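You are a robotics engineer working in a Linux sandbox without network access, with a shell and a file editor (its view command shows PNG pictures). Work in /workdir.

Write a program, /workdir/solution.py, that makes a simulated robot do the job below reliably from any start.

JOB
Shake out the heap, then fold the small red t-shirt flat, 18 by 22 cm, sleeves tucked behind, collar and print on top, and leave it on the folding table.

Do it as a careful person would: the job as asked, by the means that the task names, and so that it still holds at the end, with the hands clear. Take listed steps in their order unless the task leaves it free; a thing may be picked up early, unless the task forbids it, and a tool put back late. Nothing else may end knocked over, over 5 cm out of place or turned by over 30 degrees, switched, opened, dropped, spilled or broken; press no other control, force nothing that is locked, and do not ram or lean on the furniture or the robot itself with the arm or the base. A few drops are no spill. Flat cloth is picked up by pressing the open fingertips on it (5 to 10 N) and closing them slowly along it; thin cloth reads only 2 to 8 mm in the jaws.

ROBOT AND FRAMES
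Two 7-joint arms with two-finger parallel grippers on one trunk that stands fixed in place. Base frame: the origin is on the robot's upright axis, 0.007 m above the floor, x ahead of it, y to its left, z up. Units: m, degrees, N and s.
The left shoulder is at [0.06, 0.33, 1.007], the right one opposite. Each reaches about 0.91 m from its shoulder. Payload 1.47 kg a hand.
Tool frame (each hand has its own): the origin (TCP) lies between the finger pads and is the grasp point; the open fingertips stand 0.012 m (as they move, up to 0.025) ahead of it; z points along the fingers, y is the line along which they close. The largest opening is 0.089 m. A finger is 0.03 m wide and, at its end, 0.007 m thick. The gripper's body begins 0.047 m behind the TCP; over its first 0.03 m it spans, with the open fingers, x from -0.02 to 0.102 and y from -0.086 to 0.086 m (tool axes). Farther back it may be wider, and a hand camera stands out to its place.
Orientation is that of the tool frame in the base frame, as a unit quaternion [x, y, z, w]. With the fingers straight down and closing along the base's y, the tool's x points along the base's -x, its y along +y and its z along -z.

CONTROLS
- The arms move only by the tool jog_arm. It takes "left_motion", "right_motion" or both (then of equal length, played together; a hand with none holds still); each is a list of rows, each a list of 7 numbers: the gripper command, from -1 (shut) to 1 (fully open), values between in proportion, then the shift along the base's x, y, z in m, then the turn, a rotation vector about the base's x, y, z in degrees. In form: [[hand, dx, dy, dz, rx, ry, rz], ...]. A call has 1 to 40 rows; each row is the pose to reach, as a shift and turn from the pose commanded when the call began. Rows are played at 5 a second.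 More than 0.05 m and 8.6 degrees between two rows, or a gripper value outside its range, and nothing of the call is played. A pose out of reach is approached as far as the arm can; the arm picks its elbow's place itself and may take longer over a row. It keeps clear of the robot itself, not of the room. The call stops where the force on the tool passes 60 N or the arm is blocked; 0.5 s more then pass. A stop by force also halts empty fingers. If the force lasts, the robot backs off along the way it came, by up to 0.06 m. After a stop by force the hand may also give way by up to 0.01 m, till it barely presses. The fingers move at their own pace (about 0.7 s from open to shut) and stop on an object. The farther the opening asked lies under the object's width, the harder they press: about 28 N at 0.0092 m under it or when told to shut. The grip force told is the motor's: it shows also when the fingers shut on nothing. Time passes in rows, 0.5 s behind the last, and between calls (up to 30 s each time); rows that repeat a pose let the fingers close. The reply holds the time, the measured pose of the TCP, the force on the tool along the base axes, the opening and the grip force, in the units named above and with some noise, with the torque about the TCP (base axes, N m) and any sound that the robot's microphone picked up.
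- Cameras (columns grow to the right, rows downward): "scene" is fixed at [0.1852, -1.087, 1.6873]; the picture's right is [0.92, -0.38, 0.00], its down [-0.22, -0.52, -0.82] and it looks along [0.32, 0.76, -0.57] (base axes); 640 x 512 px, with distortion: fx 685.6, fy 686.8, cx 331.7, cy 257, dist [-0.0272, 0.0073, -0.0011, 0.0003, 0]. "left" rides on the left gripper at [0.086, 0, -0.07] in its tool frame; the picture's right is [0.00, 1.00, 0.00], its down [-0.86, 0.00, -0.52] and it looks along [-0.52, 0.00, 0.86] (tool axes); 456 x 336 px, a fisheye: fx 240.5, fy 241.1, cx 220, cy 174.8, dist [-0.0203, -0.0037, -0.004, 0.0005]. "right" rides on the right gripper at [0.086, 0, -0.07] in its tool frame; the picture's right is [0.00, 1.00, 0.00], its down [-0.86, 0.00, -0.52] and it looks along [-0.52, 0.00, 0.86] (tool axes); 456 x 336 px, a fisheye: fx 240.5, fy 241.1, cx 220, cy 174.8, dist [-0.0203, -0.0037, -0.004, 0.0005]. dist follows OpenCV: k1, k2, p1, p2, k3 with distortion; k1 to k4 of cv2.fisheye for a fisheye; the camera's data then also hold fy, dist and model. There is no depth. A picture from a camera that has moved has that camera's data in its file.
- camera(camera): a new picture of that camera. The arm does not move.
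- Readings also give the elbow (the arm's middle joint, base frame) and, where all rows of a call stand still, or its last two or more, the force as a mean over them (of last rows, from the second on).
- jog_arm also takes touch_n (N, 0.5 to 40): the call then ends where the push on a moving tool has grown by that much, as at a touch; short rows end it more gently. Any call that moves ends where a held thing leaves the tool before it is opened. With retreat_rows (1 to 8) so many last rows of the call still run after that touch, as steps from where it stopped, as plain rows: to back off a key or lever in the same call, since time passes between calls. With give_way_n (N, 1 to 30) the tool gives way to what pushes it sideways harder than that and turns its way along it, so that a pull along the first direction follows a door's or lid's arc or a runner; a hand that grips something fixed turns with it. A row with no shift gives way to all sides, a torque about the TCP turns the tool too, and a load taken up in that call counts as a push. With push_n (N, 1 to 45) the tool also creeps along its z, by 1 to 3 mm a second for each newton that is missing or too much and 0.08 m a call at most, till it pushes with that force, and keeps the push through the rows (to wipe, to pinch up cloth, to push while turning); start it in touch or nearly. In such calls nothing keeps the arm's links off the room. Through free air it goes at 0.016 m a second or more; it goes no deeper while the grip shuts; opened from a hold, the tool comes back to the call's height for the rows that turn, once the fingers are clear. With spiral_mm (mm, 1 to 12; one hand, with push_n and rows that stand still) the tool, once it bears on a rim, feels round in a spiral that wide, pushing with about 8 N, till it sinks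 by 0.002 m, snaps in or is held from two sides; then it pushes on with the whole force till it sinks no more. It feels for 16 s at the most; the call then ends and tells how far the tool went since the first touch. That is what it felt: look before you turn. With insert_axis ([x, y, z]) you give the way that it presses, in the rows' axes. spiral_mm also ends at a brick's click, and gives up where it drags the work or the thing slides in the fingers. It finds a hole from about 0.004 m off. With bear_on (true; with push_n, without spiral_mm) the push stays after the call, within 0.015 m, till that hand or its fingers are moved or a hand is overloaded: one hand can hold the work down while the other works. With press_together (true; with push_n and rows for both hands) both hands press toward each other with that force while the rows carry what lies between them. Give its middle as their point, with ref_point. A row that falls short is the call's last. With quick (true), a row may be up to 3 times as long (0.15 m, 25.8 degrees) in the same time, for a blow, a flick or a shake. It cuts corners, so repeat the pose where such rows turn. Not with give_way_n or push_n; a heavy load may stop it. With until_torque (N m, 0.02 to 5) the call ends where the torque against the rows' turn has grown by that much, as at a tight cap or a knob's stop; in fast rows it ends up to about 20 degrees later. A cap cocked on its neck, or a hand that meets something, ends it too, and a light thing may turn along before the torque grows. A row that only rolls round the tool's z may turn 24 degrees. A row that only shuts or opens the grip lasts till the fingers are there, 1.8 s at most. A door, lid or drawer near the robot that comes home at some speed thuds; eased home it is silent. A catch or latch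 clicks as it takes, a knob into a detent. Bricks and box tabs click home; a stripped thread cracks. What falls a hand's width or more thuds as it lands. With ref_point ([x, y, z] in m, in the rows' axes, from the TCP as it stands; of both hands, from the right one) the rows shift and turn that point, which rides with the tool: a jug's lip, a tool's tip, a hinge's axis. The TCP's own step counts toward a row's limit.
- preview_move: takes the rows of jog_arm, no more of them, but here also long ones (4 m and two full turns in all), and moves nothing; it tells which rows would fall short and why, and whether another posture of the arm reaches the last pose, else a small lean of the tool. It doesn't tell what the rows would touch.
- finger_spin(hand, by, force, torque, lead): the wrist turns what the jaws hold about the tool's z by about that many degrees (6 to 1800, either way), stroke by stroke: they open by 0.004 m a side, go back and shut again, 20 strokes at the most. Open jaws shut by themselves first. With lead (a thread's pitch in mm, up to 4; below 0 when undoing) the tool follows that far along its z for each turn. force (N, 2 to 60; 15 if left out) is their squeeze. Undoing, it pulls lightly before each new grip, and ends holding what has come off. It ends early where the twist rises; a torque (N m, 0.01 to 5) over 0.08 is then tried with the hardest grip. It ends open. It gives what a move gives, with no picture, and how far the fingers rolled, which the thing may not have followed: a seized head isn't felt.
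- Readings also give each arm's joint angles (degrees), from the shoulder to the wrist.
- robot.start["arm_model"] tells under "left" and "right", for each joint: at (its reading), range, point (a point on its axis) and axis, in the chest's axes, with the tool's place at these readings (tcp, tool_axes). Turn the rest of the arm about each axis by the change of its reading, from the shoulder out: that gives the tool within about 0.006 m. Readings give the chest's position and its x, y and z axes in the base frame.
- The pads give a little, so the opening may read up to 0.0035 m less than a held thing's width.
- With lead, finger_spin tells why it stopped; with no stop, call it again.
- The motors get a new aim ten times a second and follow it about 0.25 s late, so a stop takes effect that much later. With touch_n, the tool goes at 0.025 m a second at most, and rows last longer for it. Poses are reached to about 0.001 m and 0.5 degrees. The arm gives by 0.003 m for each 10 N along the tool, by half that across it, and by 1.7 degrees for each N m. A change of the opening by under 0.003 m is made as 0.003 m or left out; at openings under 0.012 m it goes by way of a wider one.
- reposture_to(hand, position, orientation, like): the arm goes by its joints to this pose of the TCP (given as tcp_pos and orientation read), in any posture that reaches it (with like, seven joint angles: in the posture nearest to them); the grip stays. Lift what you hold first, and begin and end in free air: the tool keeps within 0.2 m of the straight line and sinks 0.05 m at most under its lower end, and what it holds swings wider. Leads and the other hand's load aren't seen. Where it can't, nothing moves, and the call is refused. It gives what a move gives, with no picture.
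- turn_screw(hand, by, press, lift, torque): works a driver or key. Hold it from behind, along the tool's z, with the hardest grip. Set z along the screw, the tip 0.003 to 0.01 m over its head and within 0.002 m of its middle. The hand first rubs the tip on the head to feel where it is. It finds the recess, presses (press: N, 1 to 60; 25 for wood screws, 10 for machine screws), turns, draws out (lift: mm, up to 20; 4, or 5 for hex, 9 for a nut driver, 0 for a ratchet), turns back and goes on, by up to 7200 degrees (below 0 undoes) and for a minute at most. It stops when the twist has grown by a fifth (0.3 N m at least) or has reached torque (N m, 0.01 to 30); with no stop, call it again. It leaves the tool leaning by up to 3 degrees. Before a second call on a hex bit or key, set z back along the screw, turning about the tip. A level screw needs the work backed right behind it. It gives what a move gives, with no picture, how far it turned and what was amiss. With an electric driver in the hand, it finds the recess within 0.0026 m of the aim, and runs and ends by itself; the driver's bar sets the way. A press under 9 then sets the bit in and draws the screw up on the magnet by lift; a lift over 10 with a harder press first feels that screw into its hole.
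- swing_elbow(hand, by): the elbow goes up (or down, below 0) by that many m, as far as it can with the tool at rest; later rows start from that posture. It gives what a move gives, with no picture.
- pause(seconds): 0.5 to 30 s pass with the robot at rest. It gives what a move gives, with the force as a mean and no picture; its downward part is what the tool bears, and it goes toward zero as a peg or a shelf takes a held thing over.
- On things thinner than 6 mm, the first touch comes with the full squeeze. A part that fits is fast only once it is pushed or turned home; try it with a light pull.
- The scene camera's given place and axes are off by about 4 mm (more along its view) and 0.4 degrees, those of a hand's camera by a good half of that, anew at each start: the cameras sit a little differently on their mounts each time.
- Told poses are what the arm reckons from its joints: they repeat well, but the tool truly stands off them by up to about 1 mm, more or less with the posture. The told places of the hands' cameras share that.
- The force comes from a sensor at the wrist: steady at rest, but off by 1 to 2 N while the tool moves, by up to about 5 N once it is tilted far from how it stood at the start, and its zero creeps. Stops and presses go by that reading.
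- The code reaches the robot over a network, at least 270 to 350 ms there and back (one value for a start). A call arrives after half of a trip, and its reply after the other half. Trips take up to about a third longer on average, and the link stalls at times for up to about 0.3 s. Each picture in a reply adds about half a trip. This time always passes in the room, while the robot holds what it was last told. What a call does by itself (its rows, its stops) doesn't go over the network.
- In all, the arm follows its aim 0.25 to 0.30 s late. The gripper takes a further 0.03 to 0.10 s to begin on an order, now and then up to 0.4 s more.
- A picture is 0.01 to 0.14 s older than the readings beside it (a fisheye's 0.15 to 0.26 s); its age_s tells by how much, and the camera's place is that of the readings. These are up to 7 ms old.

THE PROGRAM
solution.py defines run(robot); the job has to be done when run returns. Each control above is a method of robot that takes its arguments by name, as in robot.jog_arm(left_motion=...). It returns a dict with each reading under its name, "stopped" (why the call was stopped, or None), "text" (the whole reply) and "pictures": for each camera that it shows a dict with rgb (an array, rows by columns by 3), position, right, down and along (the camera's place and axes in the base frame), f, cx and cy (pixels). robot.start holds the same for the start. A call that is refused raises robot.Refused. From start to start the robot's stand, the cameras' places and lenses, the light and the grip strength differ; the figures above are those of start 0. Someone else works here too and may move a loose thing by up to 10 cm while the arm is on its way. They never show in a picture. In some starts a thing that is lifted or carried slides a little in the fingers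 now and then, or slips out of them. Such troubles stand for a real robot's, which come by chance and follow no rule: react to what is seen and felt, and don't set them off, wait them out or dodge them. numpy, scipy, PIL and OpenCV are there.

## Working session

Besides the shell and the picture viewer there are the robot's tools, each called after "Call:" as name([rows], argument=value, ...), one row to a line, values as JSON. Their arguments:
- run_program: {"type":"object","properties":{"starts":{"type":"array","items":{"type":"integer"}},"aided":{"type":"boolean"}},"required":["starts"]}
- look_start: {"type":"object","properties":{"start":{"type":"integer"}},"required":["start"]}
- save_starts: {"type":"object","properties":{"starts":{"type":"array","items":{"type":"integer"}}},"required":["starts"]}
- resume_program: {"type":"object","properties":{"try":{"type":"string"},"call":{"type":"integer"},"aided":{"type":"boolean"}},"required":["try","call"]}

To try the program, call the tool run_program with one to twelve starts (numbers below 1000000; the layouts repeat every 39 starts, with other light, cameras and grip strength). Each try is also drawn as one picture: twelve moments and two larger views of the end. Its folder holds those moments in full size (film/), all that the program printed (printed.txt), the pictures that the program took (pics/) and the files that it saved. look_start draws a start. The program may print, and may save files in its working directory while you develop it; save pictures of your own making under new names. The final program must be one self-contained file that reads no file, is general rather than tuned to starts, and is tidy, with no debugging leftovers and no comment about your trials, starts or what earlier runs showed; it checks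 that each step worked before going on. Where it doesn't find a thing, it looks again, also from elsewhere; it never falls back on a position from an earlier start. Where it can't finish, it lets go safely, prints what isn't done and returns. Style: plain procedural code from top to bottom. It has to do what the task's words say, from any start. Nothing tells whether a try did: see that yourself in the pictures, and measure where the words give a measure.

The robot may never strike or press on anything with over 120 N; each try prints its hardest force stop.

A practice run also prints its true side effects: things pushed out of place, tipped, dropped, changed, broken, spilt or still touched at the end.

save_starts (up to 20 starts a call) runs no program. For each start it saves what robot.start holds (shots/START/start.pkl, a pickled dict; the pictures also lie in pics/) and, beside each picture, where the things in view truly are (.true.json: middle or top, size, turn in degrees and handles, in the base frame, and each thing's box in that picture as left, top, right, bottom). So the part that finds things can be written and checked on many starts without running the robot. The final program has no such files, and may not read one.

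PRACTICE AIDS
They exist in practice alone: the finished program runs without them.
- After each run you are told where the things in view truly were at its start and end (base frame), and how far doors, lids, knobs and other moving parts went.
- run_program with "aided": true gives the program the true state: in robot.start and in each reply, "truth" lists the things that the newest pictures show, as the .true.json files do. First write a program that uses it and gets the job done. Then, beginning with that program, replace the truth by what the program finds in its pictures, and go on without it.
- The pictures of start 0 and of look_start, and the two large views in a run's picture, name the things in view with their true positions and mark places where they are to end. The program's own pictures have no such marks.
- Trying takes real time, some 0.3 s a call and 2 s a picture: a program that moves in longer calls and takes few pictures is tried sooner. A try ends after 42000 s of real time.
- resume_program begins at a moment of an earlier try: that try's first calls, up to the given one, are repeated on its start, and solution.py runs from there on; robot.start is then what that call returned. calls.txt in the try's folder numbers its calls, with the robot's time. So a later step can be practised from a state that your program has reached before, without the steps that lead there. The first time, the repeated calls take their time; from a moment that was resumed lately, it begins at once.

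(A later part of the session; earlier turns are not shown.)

```bash
cd /workdir/dev; cat parts/30_handling*
```

```text
# ---------------------------------------------------------------- looking and pinching

SAFELY_ON = np.array([FRONT, RIGHT]) + 0.016


class Hindered(Exception):
    """A step could not be carried out; the shirt has to be looked at again."""


class Spoilt(Hindered):
    """The fold came out wrong; the shirt has to be shaken out again."""


def perform(rows, what, **options):
    if not rows:
        raise Hindered("found no safe way to " + what)
    if play(rows, **options)["stopped"] and "touch_n" not in options:
        raise Hindered("was stopped trying to " + what)


def parking_poses(hand):
    toward = outward(hand, np.array([0.0, -0.1]))
    for aside, radius in itertools.product((30, 15, 0, -15), (0.32, 0.4)):
        point = at(shoulder(hand)[:2] + radius * heading(toward + SIDE[hand] * aside), 0.24)
        yield point, fingers_down(outward(hand, point)), WIDE


def lookout_poses(hand, nearest, y):
    """Poses from which the hand's camera sees the table from x = `nearest` on, past its own fingers."""
    for x, z in itertools.product(np.arange(0.0, -0.3, -0.04), (0.66, 0.62, 0.56)):
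        tool = fingers_down(0, 39 - np.degrees(np.arctan2(x - nearest, z)))
        point = np.array([x, y, z]) - tool @ HAND_CAMERA
        if wrist_span(hand, point, tool) < WRIST_REACH - 0.005:
            yield point, tool, WIDE


def picture_by(camera):
    return rig["robot"].camera(camera=camera)["pictures"][camera]


def photograph(camera):
    return top_view(camera, picture_by(camera))


def view_from(nearest, y):
    """Raise the near hand over the table and take its picture. The far arm parks, unless it holds the shirt."""
    near, far = rig["near"], rig["far"]
    poses = {} if holds(far) else {far: list(parking_poses(far))}
    poses[near] = list(lookout_poses(near, nearest, y))
    rows = first(route(dict(zip(poses, some))) for some in itertools.product(*[each[:6] for each in poses.values()]))
    if rows:
        perform(rows + rows[-1:], "look at the table", quick=True)
    for hand, options in () if rows else poses.items():
        single = first(route({hand: pose}, detours=10) for pose in options)
        if single:
            perform(single + single[-1:], "look at the table", quick=True)
        elif not any(unwind(hand, point, tool) for point, tool, _ in options) and hand == near:
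            raise Hindered("found no safe way to look at the table")
    view = photograph(near)
    for hand in poses:
        if abs(rig["now"][hand + "_joint angles"][2]) > (12 if rig["setbacks"] or hand == far else 28):
            any(unwind(hand, point, tool) for point, tool, _ in parking_poses(hand))
    return view


def look(y):
    """The table from above with the shirt marked; a second picture fills in what the first one misses."""
    view = view_from(FRONT - 0.03, np.clip(y + (0, 0, 0.15, -0.1)[rig["setbacks"] % 4], -0.17, 0.1))
    shirt = shirt_cells(view)
    cut = morph(shirt, cv2.MORPH_DILATE, 0.004) & ~view["seen"] & ~UNDER_WARMER
    if holds(rig["far"]):
        cut &= np.linalg.norm(MAP - tcp_of(rig["far"])[:2], axis=-1) > 0.2
    if cut.sum() > 30:
        x, y = MAP[cut].mean(0)
        other = view_from(FRONT + (0.1 if x > 0.1 else -0.1), np.clip(y, -0.15, 0.12))
        view["tone"] = np.where(view["seen"][..., None], view["tone"], other["tone"])
        view["seen"] |= other["seen"]
        shirt = shirt_cells(view)
    if area_of(shirt) < 0.008:
        raise Hindered("could not find the shirt on the table")
    return {**view, "shirt": shirt}


def turn_camera_out(hand):
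    """Roll the wrist to the middle of its range, which brings the camera to the far side of the hand."""
    joints = posture()[hand]["joints"]
    halfway = turn(-0.45 * np.radians(joints[6]) * arm_pose(hand, joints)[3][6]) @ tool_of(hand)
    ways = ([((point + tcp_of(hand)) / 2 + 0.04 * UP, halfway, None), (point + 0.08 * UP, tool, None)]
            for point, tool, _ in parking_poses(hand))
    perform(first(plan({hand: way}, margin=0.03, **BRISK) for way in ways), "turn the hand", quick=True)


def feel_table(pictures):
    """Touch a bare place of the table with the near hand; gives the top's height in the base frame."""
    hand, cloth = rig["near"], np.any([cloth_cells(top_view(*picture)) for picture in pictures.items()], axis=0)
    places = sorted(itertools.product((0.0, 0.1), (-0.26, -0.15, 0.0)),
                    key=lambda place: (np.linalg.norm(MAP[cloth] - place, axis=1) < 0.15).sum())
    rows = first(route({hand: (at(place, 0.06), fingers_down(outward(hand, np.array(place))), grip_for(0.03))})
                 for place in places)
    perform(rows, "reach the table", quick=True)
    rows = plan({hand: [(at(tcp_of(hand), -0.005), None, None)]}, step=0.004, margin=-1)
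    if not rows or not play(rows, touch_n=4)["stopped"]:
        raise Hindered("did not feel the table where it was seen")
    height = rig["origin"][2] + tcp_of(hand)[2] - pinch_height(tool_of(hand)) + 0.0003 * force_of(hand)[2]
    log("felt", height - ORG[2], force_of(hand))
    let_go([hand])
    return height


def find_table():
    """Fix the table's frame: roughly from the first pictures, then its height by touch and its edges from above."""
    robot, pictures = rig["robot"], rig["start"]["pictures"]
    for _ in range(3):
        found = locate_table(list(pictures.values()), np.arange(0.76, 0.95, 0.01), TABLE_EDGES)
        if found:
            break
        back_and_up = [[WIDE, -0.02, 0, 0.04, 0, 0, 0]] * 2
        note(robot.jog_arm(left_motion=back_and_up, right_motion=back_and_up))
        pictures = {camera: picture_by(camera) for camera in pictures}
    else:
        raise Hindered("could not find the shirt and the table")
    set_frame(*found)
    rig["near"], rig["far"] = sorted(HANDS, key=lambda hand: np.linalg.norm(shoulder(hand)[:2] - [0, -0.05]))
    for hand in (rig["far"], rig["near"]):
        turn_camera_out(hand)
    height = feel_table(pictures)
    set_frame(rig["yaw"], at(rig["origin"], height))
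    above = view_from(FRONT - 0.06, -0.07)["picture"]
    found = locate_table([above], np.array([height]), TABLE_EDGES[:2])
    if found and np.linalg.norm(found[1] - rig["origin"]) < 0.04:
        set_frame(*found)


def pinch_height(tool):
    """Height of the TCP at which the shut fingertips touch the table."""
    return -0.0245 * tool[2, 2] + 0.015 * abs(tool[2, 0])


def pinch_tools(hand, spot):
    """(cost, tool axes) of the ways to set both fingertips on the table at a spot, best first."""
    options, point = [], at(spot["point"], 0.04)
    for aside, tilt in itertools.product(range(0, 360, 15), (0, 15, 30, 42, 52, 60, -20, -35)):
        yaw, askew = spot["closing"] + 90 + aside, abs(wrap(2 * aside)) / 2
        twist = abs(wrap(yaw - outward(hand, spot["point"])))
        tool = fingers_down(yaw, tilt)
        if askew > spot["leeway"] or twist > 130 or not 0.17 < wrist_span(hand, point, tool) < WRIST_REACH - 0.01:
            continue
        balls = gripper_balls(point, tool)
        forearm = balls[0] + np.outer([0.08, 0.16], [*-heading(outward(hand, balls[0])), 0.3, 0.1])
        if room_gap(np.vstack([balls, forearm])) > 0.02:
            options.append((20 * askew / spot["leeway"] + 0.7 * abs(tilt) + 0.003 * twist ** 2, tool))
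    return sorted(options, key=lambda option: option[0])


def descent(spots, tools, begin, margin):
    return plan({hand: [(at(spot["point"], 0.085), tools[hand], grip_for(spot["opening"]), 2),
                        (at(spot["point"], pinch_height(tools[hand]) + 0.016), tools[hand], None, 2)]
                 for hand, spot in spots.items()}, begin, margin=margin, **BRISK)


def pinch_postures(hand, spot):
    """(cost, the arm's state, its spheres) of the ways in which an arm can stand at a spot."""
    options, point = [], at(spot["point"], 0.035)
    for cost, tool in pinch_tools(hand, spot):
        joints = plain_posture(hand, point, tool)
        if joints is not None and room_gap(arm_balls(hand, joints)) > 0.01:
            options.append((cost, {"point": point, "tool": tool, "joints": joints, "grip": SHUT},
                            arm_balls(hand, joints)))
    return options


def approach(spots, goes_on, begin=None, tries=25):
    """Rows that bring each hand's camera over its spot, and the tool axes to pinch with.

    `goes_on` plans, from the arms' state at the pinch, what is to follow; that has to be possible too."""
    begin, failed = {**(begin or posture()), "spare": 1}, np.empty((0, len(spots), 3, 3))
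    choices = itertools.product(*[pinch_postures(hand, spot) for hand, spot in spots.items()])
    for choice in sorted(choices, key=lambda choice: sum(option[0] for option in choice)):
        _, arms, balls = zip(*choice)
        tools = {hand: arm["tool"] for hand, arm in zip(spots, arms)}
        much_the_same = np.any(np.linalg.norm(failed - list(tools.values()), axis=(2, 3)).max(1) < 0.6)
        if much_the_same or len(balls) == 2 and arms_gap(*balls) < 0.018:
            continue
        rows = goes_on({**begin, **dict(zip(spots, arms))}) and first(
            route({hand: (at(spots[hand]["point"] - share * (tool @ HAND_CAMERA)[:2], 0.125), tool, WIDE)
                   for hand, tool in tools.items()}, begin, detours) for share, detours in ((0.8, 0), (0.0, 2)))
        down = rows and descent(spots, tools, rows[-1], 0.012)
        if down and goes_on(down[-1]):
            return rows, tools
        failed = np.append(failed, [list(tools.values())], axis=0)
        if len(failed) >= tries:
            break
    return None


def holds(hand):
    return rig["grip"][hand] == SHUT and rig["now"][hand + "_gripper_width"] > 0.0008


def check_hold(hands):
    if not all(holds(hand) for hand in hands):
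        raise Hindered("lost hold of the cloth")


def come_down(view, spots, way):
    """Check the spots from close above and lower the fingertips to them."""
    if not way:
        raise Hindered("found no safe way to reach the shirt")
    rows, tools = way
    perform(rows + 2 * rows[-1:], "reach the shirt", quick=True)
    tolerance = (0.3 if area_of(view["shirt"]) < 0.06 else 0.15) + 0.08 * rig["setbacks"]
    for hand, spot in spots.items():
        close = photograph(hand)
        shift, wrong = tip_shift(close, spot["point"]) if holds(rig["near"]) else local_shift(view, close, spot["point"])
        if wrong > tolerance:
            raise Hindered("found the shirt moved")
        log("shift", shift, wrong)
        spot["point"] = np.maximum(spot["point"] + shift, SAFELY_ON)
    perform(descent(spots, tools, posture(), 0.002), "come down on the shirt", quick=True)


def pinch(view, spots, way):
    """Press the open fingertips on the spots and close them slowly along the cloth."""
    come_down(view, spots, way)
    closing = {hand: [(None, None, None, 5), (tcp_of(hand) + 0.001 * UP, None, SHUT, 5), (None, None, SHUT)]
               for hand in spots}
    perform(plan(closing, margin=-1), "pinch the cloth", push_n=8, insert_axis=[0, 0, -1])
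    check_hold(spots)


def leaving_ways(hand, stroke):
    """Ways to open the fingers a little, stroke the freed edge flat and draw them up, best first."""
    point, tool, opened = tcp_of(hand), tool_of(hand), max(rig["grip"][hand], grip_for(0.028))
    homeward, ways = -at(heading(outward(hand, point)), 0), []
    styles = [(1, 0), (1, 15), (1, 30), (0.6, 20), (0.6, -10)] * bool(np.any(stroke)) + [(0, 0)]
    for (share, swing), (back, rise) in itertools.product(styles, ((0, 0.11), (0.06, 0.09), (-0.04, 0.05))):
        swung = turn(np.radians(-swing) * at(across(unit(stroke)), 0)) @ tool
        over = point + share * at(stroke, 0.01) + 0.02 * (tool - swung)[:, 2]
        ways.append([(point + 0.001 * UP, None, opened, 2), (over, swung, None, 2),
                     (over + back * homeward + rise * UP, None, None)])
    return ways


def let_go(hands, strokes=None):
    """Release the cloth; `strokes` tells for each hand which way its edge has to fall."""
    ways = {hand: leaving_ways(hand, strokes[hand] if strokes else np.zeros(2)) for hand in hands}
    picks = sorted(itertools.product(*[range(len(some)) for some in ways.values()]), key=sum)
    rows = first(plan({hand: ways[hand][i] for hand, i in zip(hands, pick)}, margin=0.0) for pick in picks)
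    if strokes: log("stroke", *[np.linalg.norm((rows[-3][hand]["point"] - tcp_of(hand))[:2]) for hand in hands if rows])
    if not rows:
        state = posture()
        rows = [{"moving": hands, **{hand: {**state[hand], "point": tcp_of(hand) + rise * UP, "grip": grip_for(0.03)}
                                     for hand in hands}} for rise in (0, 0, 0.02, 0.04)]
    perform(rows, "let go")
```

```bash
cd /workdir/dev; cat parts/40_shaking*
```

```text
# ---------------------------------------------------------------- shaking out

HEM_CORNERS = np.multiply(HALF_CUT["hem"], [[1, 1], [1, -1]])
OUTWARD_STROKES = {hand: np.array([-0.025, 0.035 * SIDE[hand]]) for hand in HANDS}


def shake_rows(hands, begin, stroke):
    middle = np.mean([begin[hand]["point"] for hand in hands], axis=0)
    steps = [{hand: (middle + 0.96 * (begin[hand]["point"] - middle) - drop * UP, None, None) for hand in hands}
             for drop in (stroke, 0, stroke, 0, 0)]
    return plan(together(*steps), begin, **FASTEST)


def shake(hands):
    """Jerk the hanging shirt up and down."""
    rows = first(shake_rows(hands, posture(), stroke) for stroke in (0.13, 0.08, 0.04, 0.0))
    perform(rows, "shake the shirt", quick=True)
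    check_hold(hands)


def trail_rows(hand, begin):
    """Rows that hang the shirt from one hand, and rows that then draw it along the table toward the far arm."""
    held, side = begin[hand]["point"], SIDE[rig["far"]]
    lift = at(held[:2] - 0.03 * heading(outward(hand, held)), max(held[2], 0.15))
    for half, z, toward, x in itertools.product((0.23, 0.15), (0.54, 0.45), (side, -side), (-0.07, -0.1)):
        ys = np.array([0.03 - half, 0.11 - half, half]) * toward - 0.05
        poses = [(point, relaxed(hand, point), None) for point in np.column_stack([[x] * 3, ys, [z, z - 0.09, 0.045]])]
        up = plan({hand: [(lift, None, None, 2), poses[0]]}, begin, **BRISK)
        out = up and plan({hand: poses[1:]}, up[-1], **BRISK)
        if out and shake_rows([hand], up[-1], 0.08):
            return up, out
    return None, None


def leave_drawn_out(hand, rows):
    """Let go at the end of a draw. The shirt's trailing end, which hung lowest, is the one to take next."""
    way = unit((rows[-1][hand]["point"] - rows[0][hand]["point"])[:2])
    rig.update(tried=[], draws=rig["draws"] + 1, promising=-way)
    let_go([hand], {hand: 0.04 * way})


def shake_by_one_hand(hand):
    up, out = trail_rows(hand, posture())
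    perform(up, "lift the shirt", quick=True)
    shake([hand])
    perform(out, "draw the shirt out", quick=True)
    leave_drawn_out(hand, out)


def span_of(state):
    """The line from the right hand to the left: its middle, the way it faces and its length."""
    left, right = state["left"]["point"][:2], state["right"]["point"][:2]
    return (left + right) / 2, wrap(bearing(left - right) - 90), np.linalg.norm(left - right)


def yaw_of(tool):
    """The side that the camera would be on if the fingers were swung straight down."""
    return np.degrees(np.arctan2(tool[1, 0] + tool[0, 1], tool[0, 0] - tool[1, 1]))


def both_hands(begin, middle, facing, gap, z):
    """Waypoints at the ends of a level line; the hands turn along with it as far as is easy."""
    step = {}
    for hand in HANDS:
        point = at(middle + SIDE[hand] * gap / 2 * heading(facing + 90), z)
        yaw = yaw_of(begin[hand]["tool"]) + facing - span_of(begin)[1]
        yaw = outward(hand, point) + np.clip(wrap(yaw - outward(hand, point)), -75, 75)
        step[hand] = point, relaxed(hand, point, yaw), None
    return step


def stretch_rows(begin, gap):
    middle, facing, _ = span_of(begin)
    return plan(together(both_hands(begin, middle, facing, gap, begin["left"]["point"][2])), begin, step=0.01)


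def hoist_rows(begin):
    """Rows that lift two pinches and turn the shirt to hang along the table's front, with room to stretch it."""
    middle, facing, gap = span_of(begin)
    goals = (-0.11, -0.06), (-0.14, -0.02), (-0.13, -0.1), (-0.2, -0.06), (-0.08, -0.14)
    for lead, goal in itertools.product((0.0, 0.2), goals):
        steps = [both_hands(begin, middle + max(share, lead) * (goal - middle), (1 - share) * facing, gap,
                            0.13 + 0.3 * share ** 0.6) for share in np.linspace(0, 1, 3 + int(abs(facing) / 25))]
        rows = plan(together(*steps), begin, **BRISK)
        if rows and stretch_rows(rows[-1], 0.52):
            return rows
    return None


def stretch():
    """Draw the hands apart until the cloth between them is just taut."""
    perform(first(stretch_rows(posture(), gap) for gap in (0.52, 0.48, 0.42)), "stretch the shirt", touch_n=3)
    check_hold(HANDS)


def fling_rows(begin, end, travel, depth, backswing):
    """Rows to the start of a swing, and the swing that throws the shirt out and lays it down."""
    gap = span_of(begin)[2] - 0.008
    ahead = np.array([1, 1, 1, 1, 1, 1, 0.95, 0.7, 0.35, 0]) * travel
    ahead[:3] -= backswing * np.array([1, 1, 0.55])
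    heights = 0.04 + np.array([0.39, 0.41, 0.38, 0.32, 0.43, 0.36, 0.22, 0.11, 0.06, 0]) * min(1, depth / 0.38)
    steps = [both_hands(begin, end + [x, 0], 0, gap, z) for x, z in zip(ahead, heights)]
    ready = plan(together(both_hands(begin, end + [travel - 0.4 * backswing, 0], 0, gap, heights[0])), begin, **BRISK)
    swing = ready and plan(together(*steps), ready[-1], **FASTEST)
    return (ready, swing) if swing and len(swing) == len(steps) else None


def awkwardness(places):
    """How far these places lie beyond where the hands can pinch: over the table's end or by the towel warmer."""
    beyond = np.maximum(-0.31 - places[:, 1], places[:, 1] - np.interp(places[:, 0], [-0.1, 0], [0.2, 0.12]))
    return 100 * (beyond.clip(0) ** 2).sum()


def lay_sites(gap, depth, xs, wanted):
    """Where the hands may end a throw and how far they travel back in it, best first.

    The `wanted` points of the hanging shirt should land where they are easy to pinch."""
    half, sites = np.array([0, gap / 2]), []
    for x, y, travel in itertools.product(xs, np.arange(-0.2, 0.08, 0.01), np.arange(0, 0.25, 0.02)):
        end = np.array([x, y])
        if all(np.linalg.norm(at(end + [travel, 0] + SIDE[hand] * half, min(depth + 0.09, 0.47)) - shoulder(hand)) < 0.89
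               for hand in HANDS):
            cost = awkwardness(end + np.vstack([wanted, half, -half])) - travel - 0.7 * x - 0.1 * SIDE[rig["far"]] * y
            sites.append((cost, end, travel))
    return [site[1:] for site in sorted(sites, key=lambda site: site[0])]


def hung(grips, points):
    """Points of the cut when the shirt hangs from two grips: how far below them and to the left of their middle."""
    along = unit(grips[0] - grips[1])
    below = across(along) * np.sign(([0.22, 0.0] - grips[0]) @ across(along) + 1e-9)
    return (points - (grips[0] + grips[1]) / 2) @ np.column_stack([below, along])


def slide_rows(x, y):
    """Rows that shift both hands along the table with the shirt's edge between them."""
    begin = posture()
    middle, facing, gap = span_of(begin)
    steps = [both_hands(begin, middle + shift, facing, gap, 0.042)
             for shift in np.linspace((0, 0), (x, y), 3 + int(abs(y) / 0.04))[1:]]
    return plan(together(*steps), begin, margin=0.004)


def handy_for_far_arm(points):
    """Whether the far hand reaches these points with ease, without passing close by the other shoulder."""
    near, far = shoulder(rig["near"])[:2], shoulder(rig["far"])[:2]
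    passing = SIDE[rig["far"]] * unit(points - far) @ across(near - far)
    return (np.linalg.norm(points - far, axis=-1) < 0.78) & (passing > 0.2)


def slide_within_reach():
    """Draw the laid shirt along the table until the far hand will be able to take what the near one holds."""
    near, far = tcp_of(rig["near"])[:2], tcp_of(rig["far"])[:2]
    shifts = [y for y in SIDE[rig["far"]] * np.arange(0.28, 0.03, -0.02)
              if far[1] + y > RIGHT + 0.03 and not handy_for_far_arm(near + [0, 0.9 * y])]
    rows = first(slide_rows(0, y) for y in shifts)
    log("slide", shifts[:1], rows and rows[-1][rig["near"]]["point"], rig["why"], rows and str(rows[-1][rig["near"]]["joints"].round().astype(int)))
    if rows:
        perform(rows, "draw the shirt along")


def make_sure_it_landed():
    """If none of the thrown shirt is seen beyond the hands, draw it further onto the table, lest it slide off."""
    x, landed = span_of(posture())[0][0], np.zeros_like(ON_TABLE)
    for camera in ("scene", *HANDS):
        landed |= shirt_cells(photograph(camera)) & ON_TABLE & (MAP[..., 0] > x + 0.06)
        if area_of(landed) > 0.012:
            return
    log("short landing", area_of(landed))
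    inward = np.arange(-0.06 - x, 0.02, -0.02)
    if len(inward):
        perform(first(slide_rows(shift, 0) for shift in inward), "get the shirt onto the table")


def shake_by_both_hands(grips):
    """Lift, stretch and shake the pinched shirt and throw it out flat; `grips` are the held points of the cut, if known."""
    perform(hoist_rows(posture()), "lift the shirt", quick=True)
    check_hold(HANDS)
    stretch()
    shake(HANDS)
    stretch()
    gap = span_of(posture())[2]
    known = grips is not None and abs(np.linalg.norm(grips[0] - grips[1]) - gap) < 0.08
    last = known and throws_needed(grips) < 1
    if known:
        below = hung(grips, CUT)[:, 0]
        depth, wanted = max(below.max(), 0.27), hung(grips, CUT if last else HEM_CORNERS)
        xs = (-0.13, -0.15) if last else [np.interp(-below.min(), [0.05, 0.15], [-0.135, -0.115])]
    else:
        depth, wanted, xs = np.interp(gap, [0.36, 0.46], [0.35, 0.29]), [(0.25, 0.2), (0.25, -0.2)], [-0.115]
    sites = lay_sites(gap, depth, xs, wanted)
    throws = (fling_rows(posture(), *site, depth, backswing)
              for some in (sites[:12], sites[12:]) for backswing in (0.22, 0.14, 0.05) for site in some)
    ready, swing = first(throws) or (None, None)
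    perform(ready, "carry the shirt", quick=True)
    perform(swing, "lay the shirt out", quick=True)
    log("laid", gap, known, last, span_of(swing[3])[0] - span_of(swing[-1])[0], span_of(swing[-1])[:2])
    handing_over = known and grips[HANDS.index(rig["near"]), 0] < 0.12
    if last and slide_rows(-0.02, 0):
        perform(slide_rows(-0.02, 0), "draw the shirt smooth")
    elif handing_over:
        slide_within_reach()
    make_sure_it_landed()
    rig.update(draws=0, gap=gap, promising=np.array([-0.3, SIDE[rig["far"]]] if last else [1.0, 0.0]))
    let_go(HANDS if handing_over else [rig["near"]], OUTWARD_STROKES)


def put_down(shaking):
    """After a setback: open the hands. A shirt that is being shaken is drawn out along the table first."""
    keeper = first(hand for hand in (rig["near"], rig["far"]) if shaking and holds(hand) and tcp_of(hand)[2] > 0.08)
    others = [hand for hand in HANDS if hand != keeper and rig["grip"][hand] < 0.9]
    if others:
        let_go(others)
    if keeper:
        rows = first(route({OTHER[keeper]: pose}) for pose in parking_poses(OTHER[keeper]))
        if rows:
            play(rows, quick=True)
        up, out = trail_rows(keeper, posture())
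        if up:
            play(up + out, quick=True)
            return leave_drawn_out(keeper, out)
        low = at(np.clip(tcp_of(keeper)[:2], (-0.08, -0.2), (0.1, 0.05)), 0.06)
        rows = plan({keeper: [(low, relaxed(keeper, low), None)]}, margin=0.0)
        if rows:
            play(rows, quick=True)
        let_go([keeper])


def crowding(left, right):
    """0 where both hands can pinch at these points with ease, up to 1 where they hardly can, more where not."""
    shares = np.linspace(0, 1, 12)[:, None]
    arms = [point + shares * (shoulder(hand)[:2] - point) for hand, point in zip(HANDS, (left, right))]
    reach = max(np.linalg.norm(arm[0] - arm[-1]) for arm in arms)
    apart = np.linalg.norm(arms[0][:, None] - arms[1], axis=2)
    passing = min(apart[-1].min(), apart[:, -1].min())
    warmer = np.linalg.norm(np.maximum([0.05, 0.21] - np.vstack(arms), 0), axis=1).min()
    crossed = abs(wrap(bearing(left - right) - 90 + rig["yaw"]))
    return max(0, (reach - 0.82) / 0.05, (0.15 - apart.min()) / 0.16, (0.21 - passing) / 0.09, (0.12 - warmer) / 0.05,
               (crossed - 70) / 50)


def throws_needed(grips):
    """About how many throws have to follow one by these grips, until the shirt lies flat on its face.

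    The last throw is by the hem's corners, each in the hand of its own side. A throw by a hem corner and the sleeve
    above it leaves that corner in front, for the far hand to take."""
    at_hem, sides = grips[:, 0] < 0.12, np.sign(grips[:, 1])
    if at_hem.all():
        off = np.linalg.norm(HEM_CORNERS[:, None] - grips, axis=2).min(0).max()
        return min(4 * off, 0.6) + (1.1 if sides[0] < sides[1] else 0)
    if not at_hem.any():
        return 2.9
    if sides[0] != sides[1]:
        return 3.9
    return (1.5 if sides[0] == SIDE[rig["far"]] else 2.3) - 6 * hung(grips, CUT)[:, 0].min()


def corner_spots(view, lie):
    """Places to pinch at the corners of the lying shirt, with the point of the cut there and a measure of doubt.

    What the far hand still holds is among them, and is surer than any new pinch."""
    spots, mirror = [], [1, -1 if lie["face_up"] else 1]
    for corner, inward, bend in corners_of(view["shirt"]):
        grip = on_cut(lie, corner)
        near = np.linalg.norm(lie["rim"] - corner, axis=1) < 0.05
        doubt = 0.4 * (1 - lie["match"][near].mean()) + 4 * min(SPREAD[0].query(grip)[0], 0.1) if lie["sure"] else 0
        depth = np.interp(bend, [45, 65], [0.018, 0.009]) if lie["sure"] or not rig["draws"] else 0.018
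        point = np.maximum(corner + depth * inward, SAFELY_ON)
        if view["shirt"][cell_of(point)]:
            spots.append({"point": point, "closing": bearing(inward), "leeway": 90, "opening": 0.04, "held": False,
                          "grip": on_cut(lie, point) * mirror, "doubt": doubt + max(0, 1 - bend / 70)})
    if holds(rig["far"]):
        point = tcp_of(rig["far"])[:2]
        grip = on_cut(lie, point) * mirror
        for corner in HEM_CORNERS:
            grip = 0.96 * corner if np.linalg.norm(grip - corner) < 0.11 else grip
        spots = [spot for spot in spots if np.linalg.norm(spot["point"] - point) > 0.17]
        spots.append({"point": point, "held": True, "grip": grip, "doubt": -0.8})
    return spots


def making_way(begin, spot):
    """Rows that carry the near hand's pinch round to where it lets the far hand take and lift its spot."""
    near, far = rig["near"], rig["far"]
    held = begin[near]["point"][:2]
    start = bearing(held - spot["point"])
    radius = np.clip(0.85 * np.linalg.norm(held - spot["point"]), 0.22, 0.3)
    for angle in sorted(SIDE[near] * np.array([-20, 10, 40, 70, 95]), key=lambda angle: abs(angle - start)):
        arc = [at(spot["point"] + radius * heading(angle), 0.11) for angle in np.linspace(start, angle, 4)[1:]]
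        if arc[-1][1] > RIGHT - 0.08 and crowding(**{near: arc[-1][:2], far: spot["point"]}) < 0.6:
            rows = plan({near: [(at(held - 0.01 * heading(outward(near, held)), 0.07), None, None)]
                         + [(point, relaxed(near, point), None) for point in arc]}, begin, step=0.06, swing=20)
            if rows and (hoist_rows(rows[-1]) if spot["held"] else approach({far: spot}, hoist_rows, rows[-1], tries=4)):
                return rows
    return None


def pinch_pair(view, pair):
    """Pinch two corners, at once or one after the other; False, with nothing moved, if neither can be done."""
    near, far = rig["near"], rig["far"]
    free = {hand: spot for hand, spot in pair.items() if not spot["held"]}
    way = crowding(pair["left"]["point"], pair["right"]["point"]) < 1 and approach(free, hoist_rows)
    if way:
        pinch(view, free, way)
        return True
    way = approach({near: pair[near]}, lambda state: making_way(state, pair[far]), tries=2)
    if way:
        pinch(view, {near: pair[near]}, way)
        perform(making_way(posture(), pair[far]), "make way for the other hand", quick=True)
        if far in free:
            pinch(view, {far: pair[far]}, approach({far: pair[far]}, hoist_rows))
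    return bool(way)


def pair_cost(left, right, sure):
    """The lower, the sooner a throw by these two spots leads to the shirt lying flat; infinite if it is of no use.

    Of a shirt whose cut can't be made out, the ends of a long draw are worth a throw, and so is a corner that has
    fallen forward from between two such ends."""
    apart = np.linalg.norm(left["point"] - right["point"])
    cost = left["doubt"] + right["doubt"] + 0.3 * min(1, crowding(left["point"], right["point"]))
    if sure and apart > 0.17:
        grips = np.array([left["grip"], right["grip"]])
        repeats = sum(np.abs(grips - earlier).max() < 0.08 for earlier in rig["tried"][-4:])
        return cost + throws_needed(grips) + 0.3 * repeats ** 2
    if rig["draws"] and apart > max(0.43 - 0.06 * rig["draws"], 0.25):
        return cost - 4 * apart
    held, free = (left, right) if left["held"] else (right, left)
    forward = free["point"][0] - held["point"][0]
    if held["held"] and rig["gap"] > 0.465 and forward > 0.13 and free["doubt"] < 0.3 and 0.22 < apart < 0.47:
        return cost + 5 - forward
    return np.inf


def shake_out(view, lie):
    """One round of shaking, by the most promising corners that the hands can take.

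    A shapeless shirt is hung from one corner and drawn out long; after that it is thrown by two corners."""
    near, far, spots = rig["near"], rig["far"], corner_spots(view, lie)
    middle = MAP[view["shirt"]].mean(0)
    options = [(5.6 + spot["doubt"] - 4 * (spot["point"] - middle) @ rig["promising"], [spot])
               for spot in spots if not spot["held"]]
    pairs = itertools.product(*[[spot for spot in spots if (hand == far if spot["held"] else pinch_tools(hand, spot))]
                                for hand in HANDS])
    options += [(pair_cost(left, right, lie["sure"]), [left, right]) for left, right in pairs]
    options.sort(key=lambda option: option[0] + rig["luck"].random() * (0.1 + 0.5 * rig["setbacks"]))
    for cost, chosen in options:
        if cost == np.inf or holds(far) and (cost > options[0][0] + 0.8 or not any(spot["held"] for spot in chosen)):
            break
        if len(chosen) == 2:
            closing = bearing(chosen[0]["point"] - chosen[1]["point"])
            grips = np.array([spot["grip"] for spot in chosen]) if lie["sure"] else None
            log("pair", cost, chosen[0]["point"], chosen[1]["point"], grips, "held" * bool(holds(far)))
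            if pinch_pair(view, {hand: {**spot, "closing": closing} for hand, spot in zip(HANDS, chosen)}):
                rig["tried"] += [grips] * lie["sure"]
                return shake_by_both_hands(grips)
        else:
            way = approach({near: chosen[0]}, lambda state: trail_rows(near, state)[1], tries=4)
            log("single", cost, chosen[0]["point"], bool(way))
            if way:
                pinch(view, {near: chosen[0]}, way)
                return shake_by_one_hand(near)
    if not holds(far):
        raise Hindered("found no corner of the shirt within reach")
    return let_go([far], OUTWARD_STROKES)
```

```bash
cd /workdir/dev; cat parts/50_folding* parts/60_main*
```

```text
# ---------------------------------------------------------------- folding

HALF_STRIP = WIDTH / 2 + 0.002
DRAG_STYLES = ((0.8, 1), (0.8, 0), (0.4, 1), (0.2, 0), (0.5, 0.5), (0, 1), (-0.3, 0))


def fold_way(spot, point, tool, lean):
    """Waypoints that carry a pinch over in an arc. The wrist leans ahead, so that the cloth's edge falls forward."""
    way, shares = unit(spot["travel"]), np.array([0, 0.06, 0.2, 0.4, 0.6, 0.8, 0.94, 1])
    roll = at(across(way), 0) * (0 if lean is None else np.radians(lean) - np.arcsin(-tool[:2, 2] @ way))
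    last = turn(roll) @ tool
    clearance = np.interp(np.linalg.norm(spot["travel"]), [0.06, 0.2], [0.01, 0.022]) + 0.012 * abs(last[2, 1])
    end = at(point[:2] + spot["travel"] + 0.02 * (tool - last)[:2, 2], pinch_height(last) + clearance)
    heights = np.maximum(2 * spot["apex"] * np.sqrt(shares * (1 - shares)), spot["rise"] * (1 - shares ** 2))
    return [(point + share * (end - point) + height * UP, turn(share * roll) @ tool, None)
            for share, height in zip(shares, heights)]


def drag_way(spot, point, tool, style):
    """Waypoints that drag a pinch along its path. The style tells by what shares the wrist turns along and straightens up."""
    turning, straightening = style
    upright, way = turn_between(tool, fingers_down(yaw_of(tool))), []
    for share, (shift, angle) in zip(np.linspace(0, 1, len(spot["path"])), spot["path"]):
        turned = turn(np.radians(turning * angle) * UP) @ turn(share * straightening * upright) @ tool
        way.append((at(point[:2] + shift + 0.02 * (tool - turned)[:2, 2], pinch_height(turned) + 0.012), turned, None))
    return way


def carrying(spots, way_of, styles, begin):
    """Rows that carry the pinches in the first of the styles that the arms can do."""
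    return first(plan({hand: way_of(spot, begin[hand]["point"], begin[hand]["tool"], style)
                       for hand, spot in spots.items()}, begin, step=0.03, margin=0.006) for style in styles)


def way_to_carry(spots, way_of, styles):
    return approach(spots, lambda state: carrying(spots, way_of, styles, state))


def carry(view, spots, way_of, styles, makeshifts):
    """Pinch the spots, carry them and let go; False, with nothing moved, if the arms can't."""
    way = way_to_carry(spots, way_of, styles)
    log("carry", {hand: (spot["point"], spot.get("travel"), spot.get("rise")) for hand, spot in spots.items()}, styles, bool(way) or rig["why"])
    if way:
        pinch(view, spots, way)
        perform(carrying(spots, way_of, styles + makeshifts, posture()), "carry the cloth")
        let_go(spots, {hand: spot["stroke"] for hand, spot in spots.items()})
    return bool(way)


def fold(view, options):
    """Fold by the first of these sets of spots that the arms can manage."""
    return any(carry(view, spots, fold_way, leans, (None, 0, -20, -40))
               for spots in options for leans in ((45, 25), (None, -25)))


def measured(lie, points):
    """How far points lie from the hem toward the collar, and to the left of the shirt's middle line."""
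    return spun(points - lie["hem"], -lie["angle"]).T


def flap_spots(view, lie):
    """Spots from which to fold in what stands out beside the strip: sleeves first, then the hem's corners."""
    rim = outline(view["shirt"])
    along, aside = measured(lie, rim)
    edges = [np.median(np.append(aside[(abs(along - 0.3) < 0.08) & (side * aside > 0)], side)) for side in (1, -1)]
    creases = [edge - np.sign(edge) * HALF_STRIP for edge in edges if abs(edge) < 0.125]
    middle, spots = np.mean(creases or 0), []
    for sleeve, side in itertools.product((True, False), (1, -1)):
        tip = np.argmax(np.where(along > 0.2, side * aside + 0.2 * along, -1) if sleeve else
                        np.where(along < 0.16, side * aside - 0.15 * along, -1))
        inward = unit(MAP[view["shirt"] & (np.linalg.norm(MAP - rim[tip], axis=-1) < 0.04)].mean(0) - rim[tip])
        point, way = np.maximum(rim[tip] + 0.011 * inward, SAFELY_ON), heading(lie["angle"] - 90 * side)
        flap = side * (measured(lie, point)[1] - middle) - HALF_STRIP
        travel = max(2 * flap + np.interp(flap, [0.095, 0.15], [0.012, -0.025]), 0.1) if sleeve else 2 * flap + 0.034
        if side * (aside[tip] - middle) > HALF_STRIP + (0.028 if sleeve else 0.016):
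            spots.append({"point": point, "closing": lie["angle"] + 90, "leeway": 90, "opening": 0.035,
                          "travel": max(travel, 0.05) * way, "stroke": 0.04 * way, "rise": 0.005,
                          "apex": 0.01 + travel / 4, "sleeve": sleeve})
    log("edges", edges, [spot["travel"] for spot in spots])
    return sorted(spots, key=lambda spot: (not spot["sleeve"], len(pinch_tools(rig["near"], spot))))


def ready_to_fold(view, lie):
    """Whether the shirt lies flat on its face, with its sleeves and hem within reach."""
    if not lie["sure"] or lie["face_up"] or area_of(view["shirt"]) < 0.117 * lie["size"] ** 2:
        return False
    marks = np.array([(0.05, 0.154, 0.024), (0.13, 0.153, 0.018), (0.2, 0.152, 0.018), (0.395, 0.11, 0.016),
                      (0.41, 0.07, 0.014), (0.0, 0.09, 0.03), (0.0, 0.0, 0.03), (0.33, 0.17, 0.045)])
    off = cKDTree(lie["rim"]).query([placed(lie, marks[:, :2] * [1, side]) for side in (1, -1)])[0]
    log("marks", *[" ".join(str(round(1000 * value)) for value in row) for row in off])
    return np.all(off < marks[:, 2]) and all(
        any(way_to_carry({hand: spot}, fold_way, (25, None, -25)) for hand in (rig["near"], rig["far"]))
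        for spot in flap_spots(view, lie))


def fold_flap(view, spot):
    if not fold(view, [{hand: spot} for hand in (rig["near"], rig["far"])]):
        raise Hindered("could not reach the shirt's side")


def strip_lie(view, lie):
    """The lie set along the middle of the strip that is left once both sides are folded in."""
    along, aside = measured(lie, MAP[view["shirt"]])
    slope, offset = np.polyfit(along, aside, 1)
    return {"hem": lie["hem"] + spun([along.max() - LENGTH, offset], lie["angle"]), "size": 1.0,
            "angle": lie["angle"] + np.degrees(np.arctan(slope))}


def strip_corners(view, lie):
    """Points just inside the strip's corners, in the shirt's own axes: the shoulders, then the hem's ends."""
    rim = measured(lie, outline(view["shirt"])).T
    return np.array([rim[np.argmax(rim @ [end, 1.2 * side])] - [0.01 * end, 0.01 * side]
                     for end in (1, -1) for side in (1, -1)])


def halving_spots(lie, corners, rise):
    """Spots for both hands at the strip's shoulders. Lifting them by `rise` draws the hem nearer, for a shorter way."""
    drawn = np.interp(rise, [0.01, 0.19, 0.233], [0, 0.105, 0.15])
    travel = -(2 * (corners[:2, 0].mean() - LENGTH + HEIGHT) - 0.04 - drawn) * heading(lie["angle"])
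    points = np.maximum(placed(lie, corners[:2]), SAFELY_ON)
    points = min(points, points[::-1], key=lambda pair: crowding(*pair) + crowding(*pair + travel))
    return {hand: {"point": point, "closing": lie["angle"], "leeway": 90, "opening": 0.03, "travel": travel,
                   "stroke": 0.06 * unit(travel), "rise": rise, "apex": 0.14} for hand, point in zip(HANDS, points)}


def fold_in_half(view, lie, rises):
    """Carry both shoulders over to the hem; False, with nothing moved, if the hands can't from here."""
    return fold(view, [halving_spots(lie, strip_corners(view, lie), rise) for rise in rises])


def strip_goals(lie):
    """Lies along the table's front, as far toward the near arm as the far hand can follow."""
    side, near, far = SIDE[rig["far"]], shoulder(rig["near"])[:2], shoulder(rig["far"])[:2]
    track = np.column_stack([np.full(40, FRONT + 0.04), np.linspace(-0.28, 0.1, 40)])[::int(side)] - far
    within = (np.linalg.norm(track, axis=1) < 0.82) & (side * unit(track) @ across(near - far) > 0.175)
    limit, goals = far[1] + track[within.argmax(), 1], []
    for toward_far, slant, shift in itertools.product((False, True), (10, 0, 20), (0, 0.03, -0.03, 0.06)):
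        angle = side * (90 - slant if toward_far else -90 - slant)
        reach = LENGTH / 2 * heading(angle)[1]
        middle = min(limit + side * (abs(reach) - 0.02), 0.2 - reach) + side * shift
        goal = {"hem": np.array([FRONT + 0.022 - spun(STRIP, angle)[:, 0].min(), middle - reach]),
                "angle": angle, "size": 1.0}
        if placed(goal, STRIP)[:, 1].min() > RIGHT + 0.02 and not UNDER_WARMER[cell_of(placed(goal, STRIP))].any():
            goals.append(goal)
    return [goal for goal in goals if abs(wrap(goal["angle"] - lie["angle"] + 40 * side)) < 100]


def dragging_spots(lie, goal, corners):
    """Pairs of spots at the strip's two ends from which it can be dragged to the goal; leading corners first."""
    spin, middle = wrap(goal["angle"] - lie["angle"]), np.array([LENGTH / 2, 0])
    shares = np.linspace(0, 1, 8)
    paths = np.array([(1 - share) * placed(lie, middle) + share * placed(goal, middle)
                      + spun(corners - middle, lie["angle"] + share * spin) for share in shares])
    paths[1:] += np.maximum(SAFELY_ON - 0.02 - paths[1:].min(1, keepdims=True), 0)
    inward = unit(paths[:, [1, 0, 3, 2]] - paths)
    pushing = (np.diff(paths, axis=0) * inward[1:]).sum(2).clip(0).sum(0) * [6, 6, 2, 2]
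    options = []
    for pair in itertools.permutations(range(4), 2):
        reach = max(np.linalg.norm(paths[:, i] - shoulder(hand)[:2], axis=1).max() for hand, i in zip(HANDS, pair))
        if pair[0] // 2 != pair[1] // 2 and reach < 0.87:
            cost = max(crowding(*step) for step in paths[:, pair]) + pushing[list(pair)].sum()
            options.append((cost, {hand: {"point": np.maximum(paths[0, i], SAFELY_ON), "closing": lie["angle"] + 90,
                                          "leeway": 90, "opening": 0.035,
                                          "stroke": 0.035 * unit(paths[-1, i] - paths[-1, i ^ 1]),
                                          "path": list(zip(paths[:, i] - paths[0, i], shares * spin))}
                                   for hand, i in zip(HANDS, pair)}))
    return [spots for cost, spots in sorted(options, key=lambda option: option[0])[:4]]


def tug_spot(view, lie, goal):
    """A spot on the strip's rim from which one hand can draw it, unturned, toward the goal."""
    rim, middle = outline(view["shirt"]), MAP[view["shirt"]].mean(0)
    shift = np.maximum(placed(goal, [LENGTH / 2, 0]) - middle, SAFELY_ON - rim.min(0))
    return {"point": rim[np.argmax(unit(rim - middle) @ shift)] - 0.012 * unit(shift), "closing": bearing(shift),
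            "leeway": 90, "opening": 0.04, "stroke": 0.035 * unit(shift), "path": [(0 * shift, 0), (shift, 0)]}


def swivel(view, lie, rises):
    """Drag the strip to where both hands can fold it in half, or a part of the way; gives how it should lie then."""
    corners = strip_corners(view, lie)
    workable = (goal for rise in rises for goal in strip_goals(lie)[:6]
                if way_to_carry(halving_spots(goal, corners, rise), fold_way, (None, 25, -25)))

    def dragged(goal):
        log("goal", goal)
        return any(carry(view, spots, drag_way, DRAG_STYLES[:4], DRAG_STYLES[4:])
                   for spots in dragging_spots(lie, goal, corners))

    goal = first(goal for goal in itertools.islice(workable, 3) if dragged(goal))
    if goal:
        return goal
    for goal in strip_goals(lie)[:1]:
        spot, spin = tug_spot(view, lie, goal), wrap(goal["angle"] - lie["angle"])
        if np.linalg.norm(spot["path"][-1][0]) > 0.03 and carry(view, {rig["near"]: spot}, drag_way, DRAG_STYLES[:2], ()):
            return {**lie, "hem": lie["hem"] + spot["path"][-1][0]}
        halfway = {**lie, "hem": (lie["hem"] + goal["hem"]) / 2, "angle": lie["angle"] + spin / 2}
        if abs(spin) > 20 and dragged(halfway):
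            return halfway
    raise Hindered("could not bring the shirt's shoulders within reach")


def extent(view, lie):
    """Length and width of the smallest rectangle round the cloth, the length being the side nearer to the lie's axis."""
    rim = outline(view["shirt"])
    return min((np.ptp(spun(rim, turned - lie["angle"]), axis=0) for turned in range(-20, 21)), key=np.prod)


def flaw_of(view, lie, slack):
    """What is wrong with the folded shirt; None if nothing is."""
    length, width = extent(view, lie)
    log("rect", width, length, area_of(view["shirt"]) / (length * width), area_of(print_cells(view)) * 1e4)
    if area_of(print_cells(view)) < 0.003:
        return "the print is not on top"
    if max(abs(length - HEIGHT), abs(width - WIDTH)) > slack or area_of(view["shirt"]) < 0.75 * length * width:
        return f"the fold is uneven or off size, {100 * width:.0f} by {100 * length:.0f} cm"
    if area_of(view["shirt"] & ~ON_TABLE) > 0.0015:
        return "the shirt hangs over the table's edge"
    return None


# ---------------------------------------------------------------- the job

def fresh_attempt(number):
    rig.update(tried=[], draws=0, gap=0.0, promising=np.array([0.7, SIDE[rig["far"]] * bool(number)]))
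    return {"number": number, "throws": 0, "lie": None, "flaps": 0, "drags": 0, "halved": False}


def next_step(attempt):
    """Look at the shirt and do what is due; True once it is folded as asked. Raises Spoilt if it has to be redone."""
    lie = attempt["lie"]
    view = look(placed(lie, [0.1 if attempt["halved"] else 0.21, 0])[1] if lie else -0.07)
    slack = min(0.02 + 0.004 * attempt["number"], 0.032)

    # Shake it out until it lies flat on its face.
    if not lie:
        lie = recognise(view)
        log("lie", lie["score"], lie["sure"], "up" if lie["face_up"] else "down", wrap(lie["angle"]), lie["hem"], lie["size"], "area", area_of(view["shirt"]))
        if holds(rig["far"]) or not (attempt["throws"] and ready_to_fold(view, lie)):
            shake_out(view, lie)
            attempt["throws"] += 1
            return False

    # Check the finished fold.
    if attempt["halved"]:
        flaw = flaw_of(view, lie, slack)
        if flaw:
            raise Spoilt(flaw)
        return True

    # Fold the sleeves and sides onto the back.
    lie = attempt["lie"] = tracked(view, lie)
    if not lie:
        raise Spoilt("the shirt lost its shape")
    flaps = flap_spots(view, lie)
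    if flaps and attempt["flaps"] < 7:
        fold_flap(view, flaps[0])
        attempt["flaps"] += 1
        return False

    # Fold the collar's end over onto the hem's, after turning the strip to where both hands can do so.
    lie = attempt["lie"] = strip_lie(view, lie)
    length, width = extent(view, lie)
    log("strip", width, length, lie)
    if abs(width - WIDTH) > slack + 0.015 or length < 0.37 or attempt["drags"] > 3:
        raise Spoilt("the sides are not folded in evenly")
    rises = (0.01, 0.19, 0.233)
    attempt["halved"] = fold_in_half(view, lie, rises if attempt["drags"] else rises[:1])
    if not attempt["halved"]:
        attempt["lie"] = swivel(view, lie, rises)
        attempt["drags"] += 1
    return False


def shake_out_and_fold():
    """Work step by step, starting over from the shaking when a fold is spoilt."""
    attempt = fresh_attempt(0)
    for _ in range(120):
        try:
            if next_step(attempt):
                return
            rig["setbacks"] = 0
        except Hindered as trouble:
            log("HINDERED", *str(trouble).split(), rig["why"])
            put_down(not attempt["lie"])
            rig["setbacks"] += 1
            if attempt["lie"] and (isinstance(trouble, Spoilt) or rig["setbacks"] > 3):
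                attempt, rig["setbacks"] = fresh_attempt(attempt["number"] + 1), 0
            if rig["setbacks"] > 8 or attempt["number"] > 6:
                raise
    raise Hindered("the shirt would not come to lie flat")


def run(robot):
    rig.update(robot=robot, start=robot.start, now=robot.start, grip=dict.fromkeys(HANDS, WIDE), setbacks=0,
               luck=np.random.default_rng(0))
    try:
        find_table()
        shake_out_and_fold()
        print("The shirt is shaken out and folded, and lies on the table with its collar and print on top.")
    except Hindered as trouble:
        print(f"Not done: the shirt is not folded as asked ({trouble}).")
```

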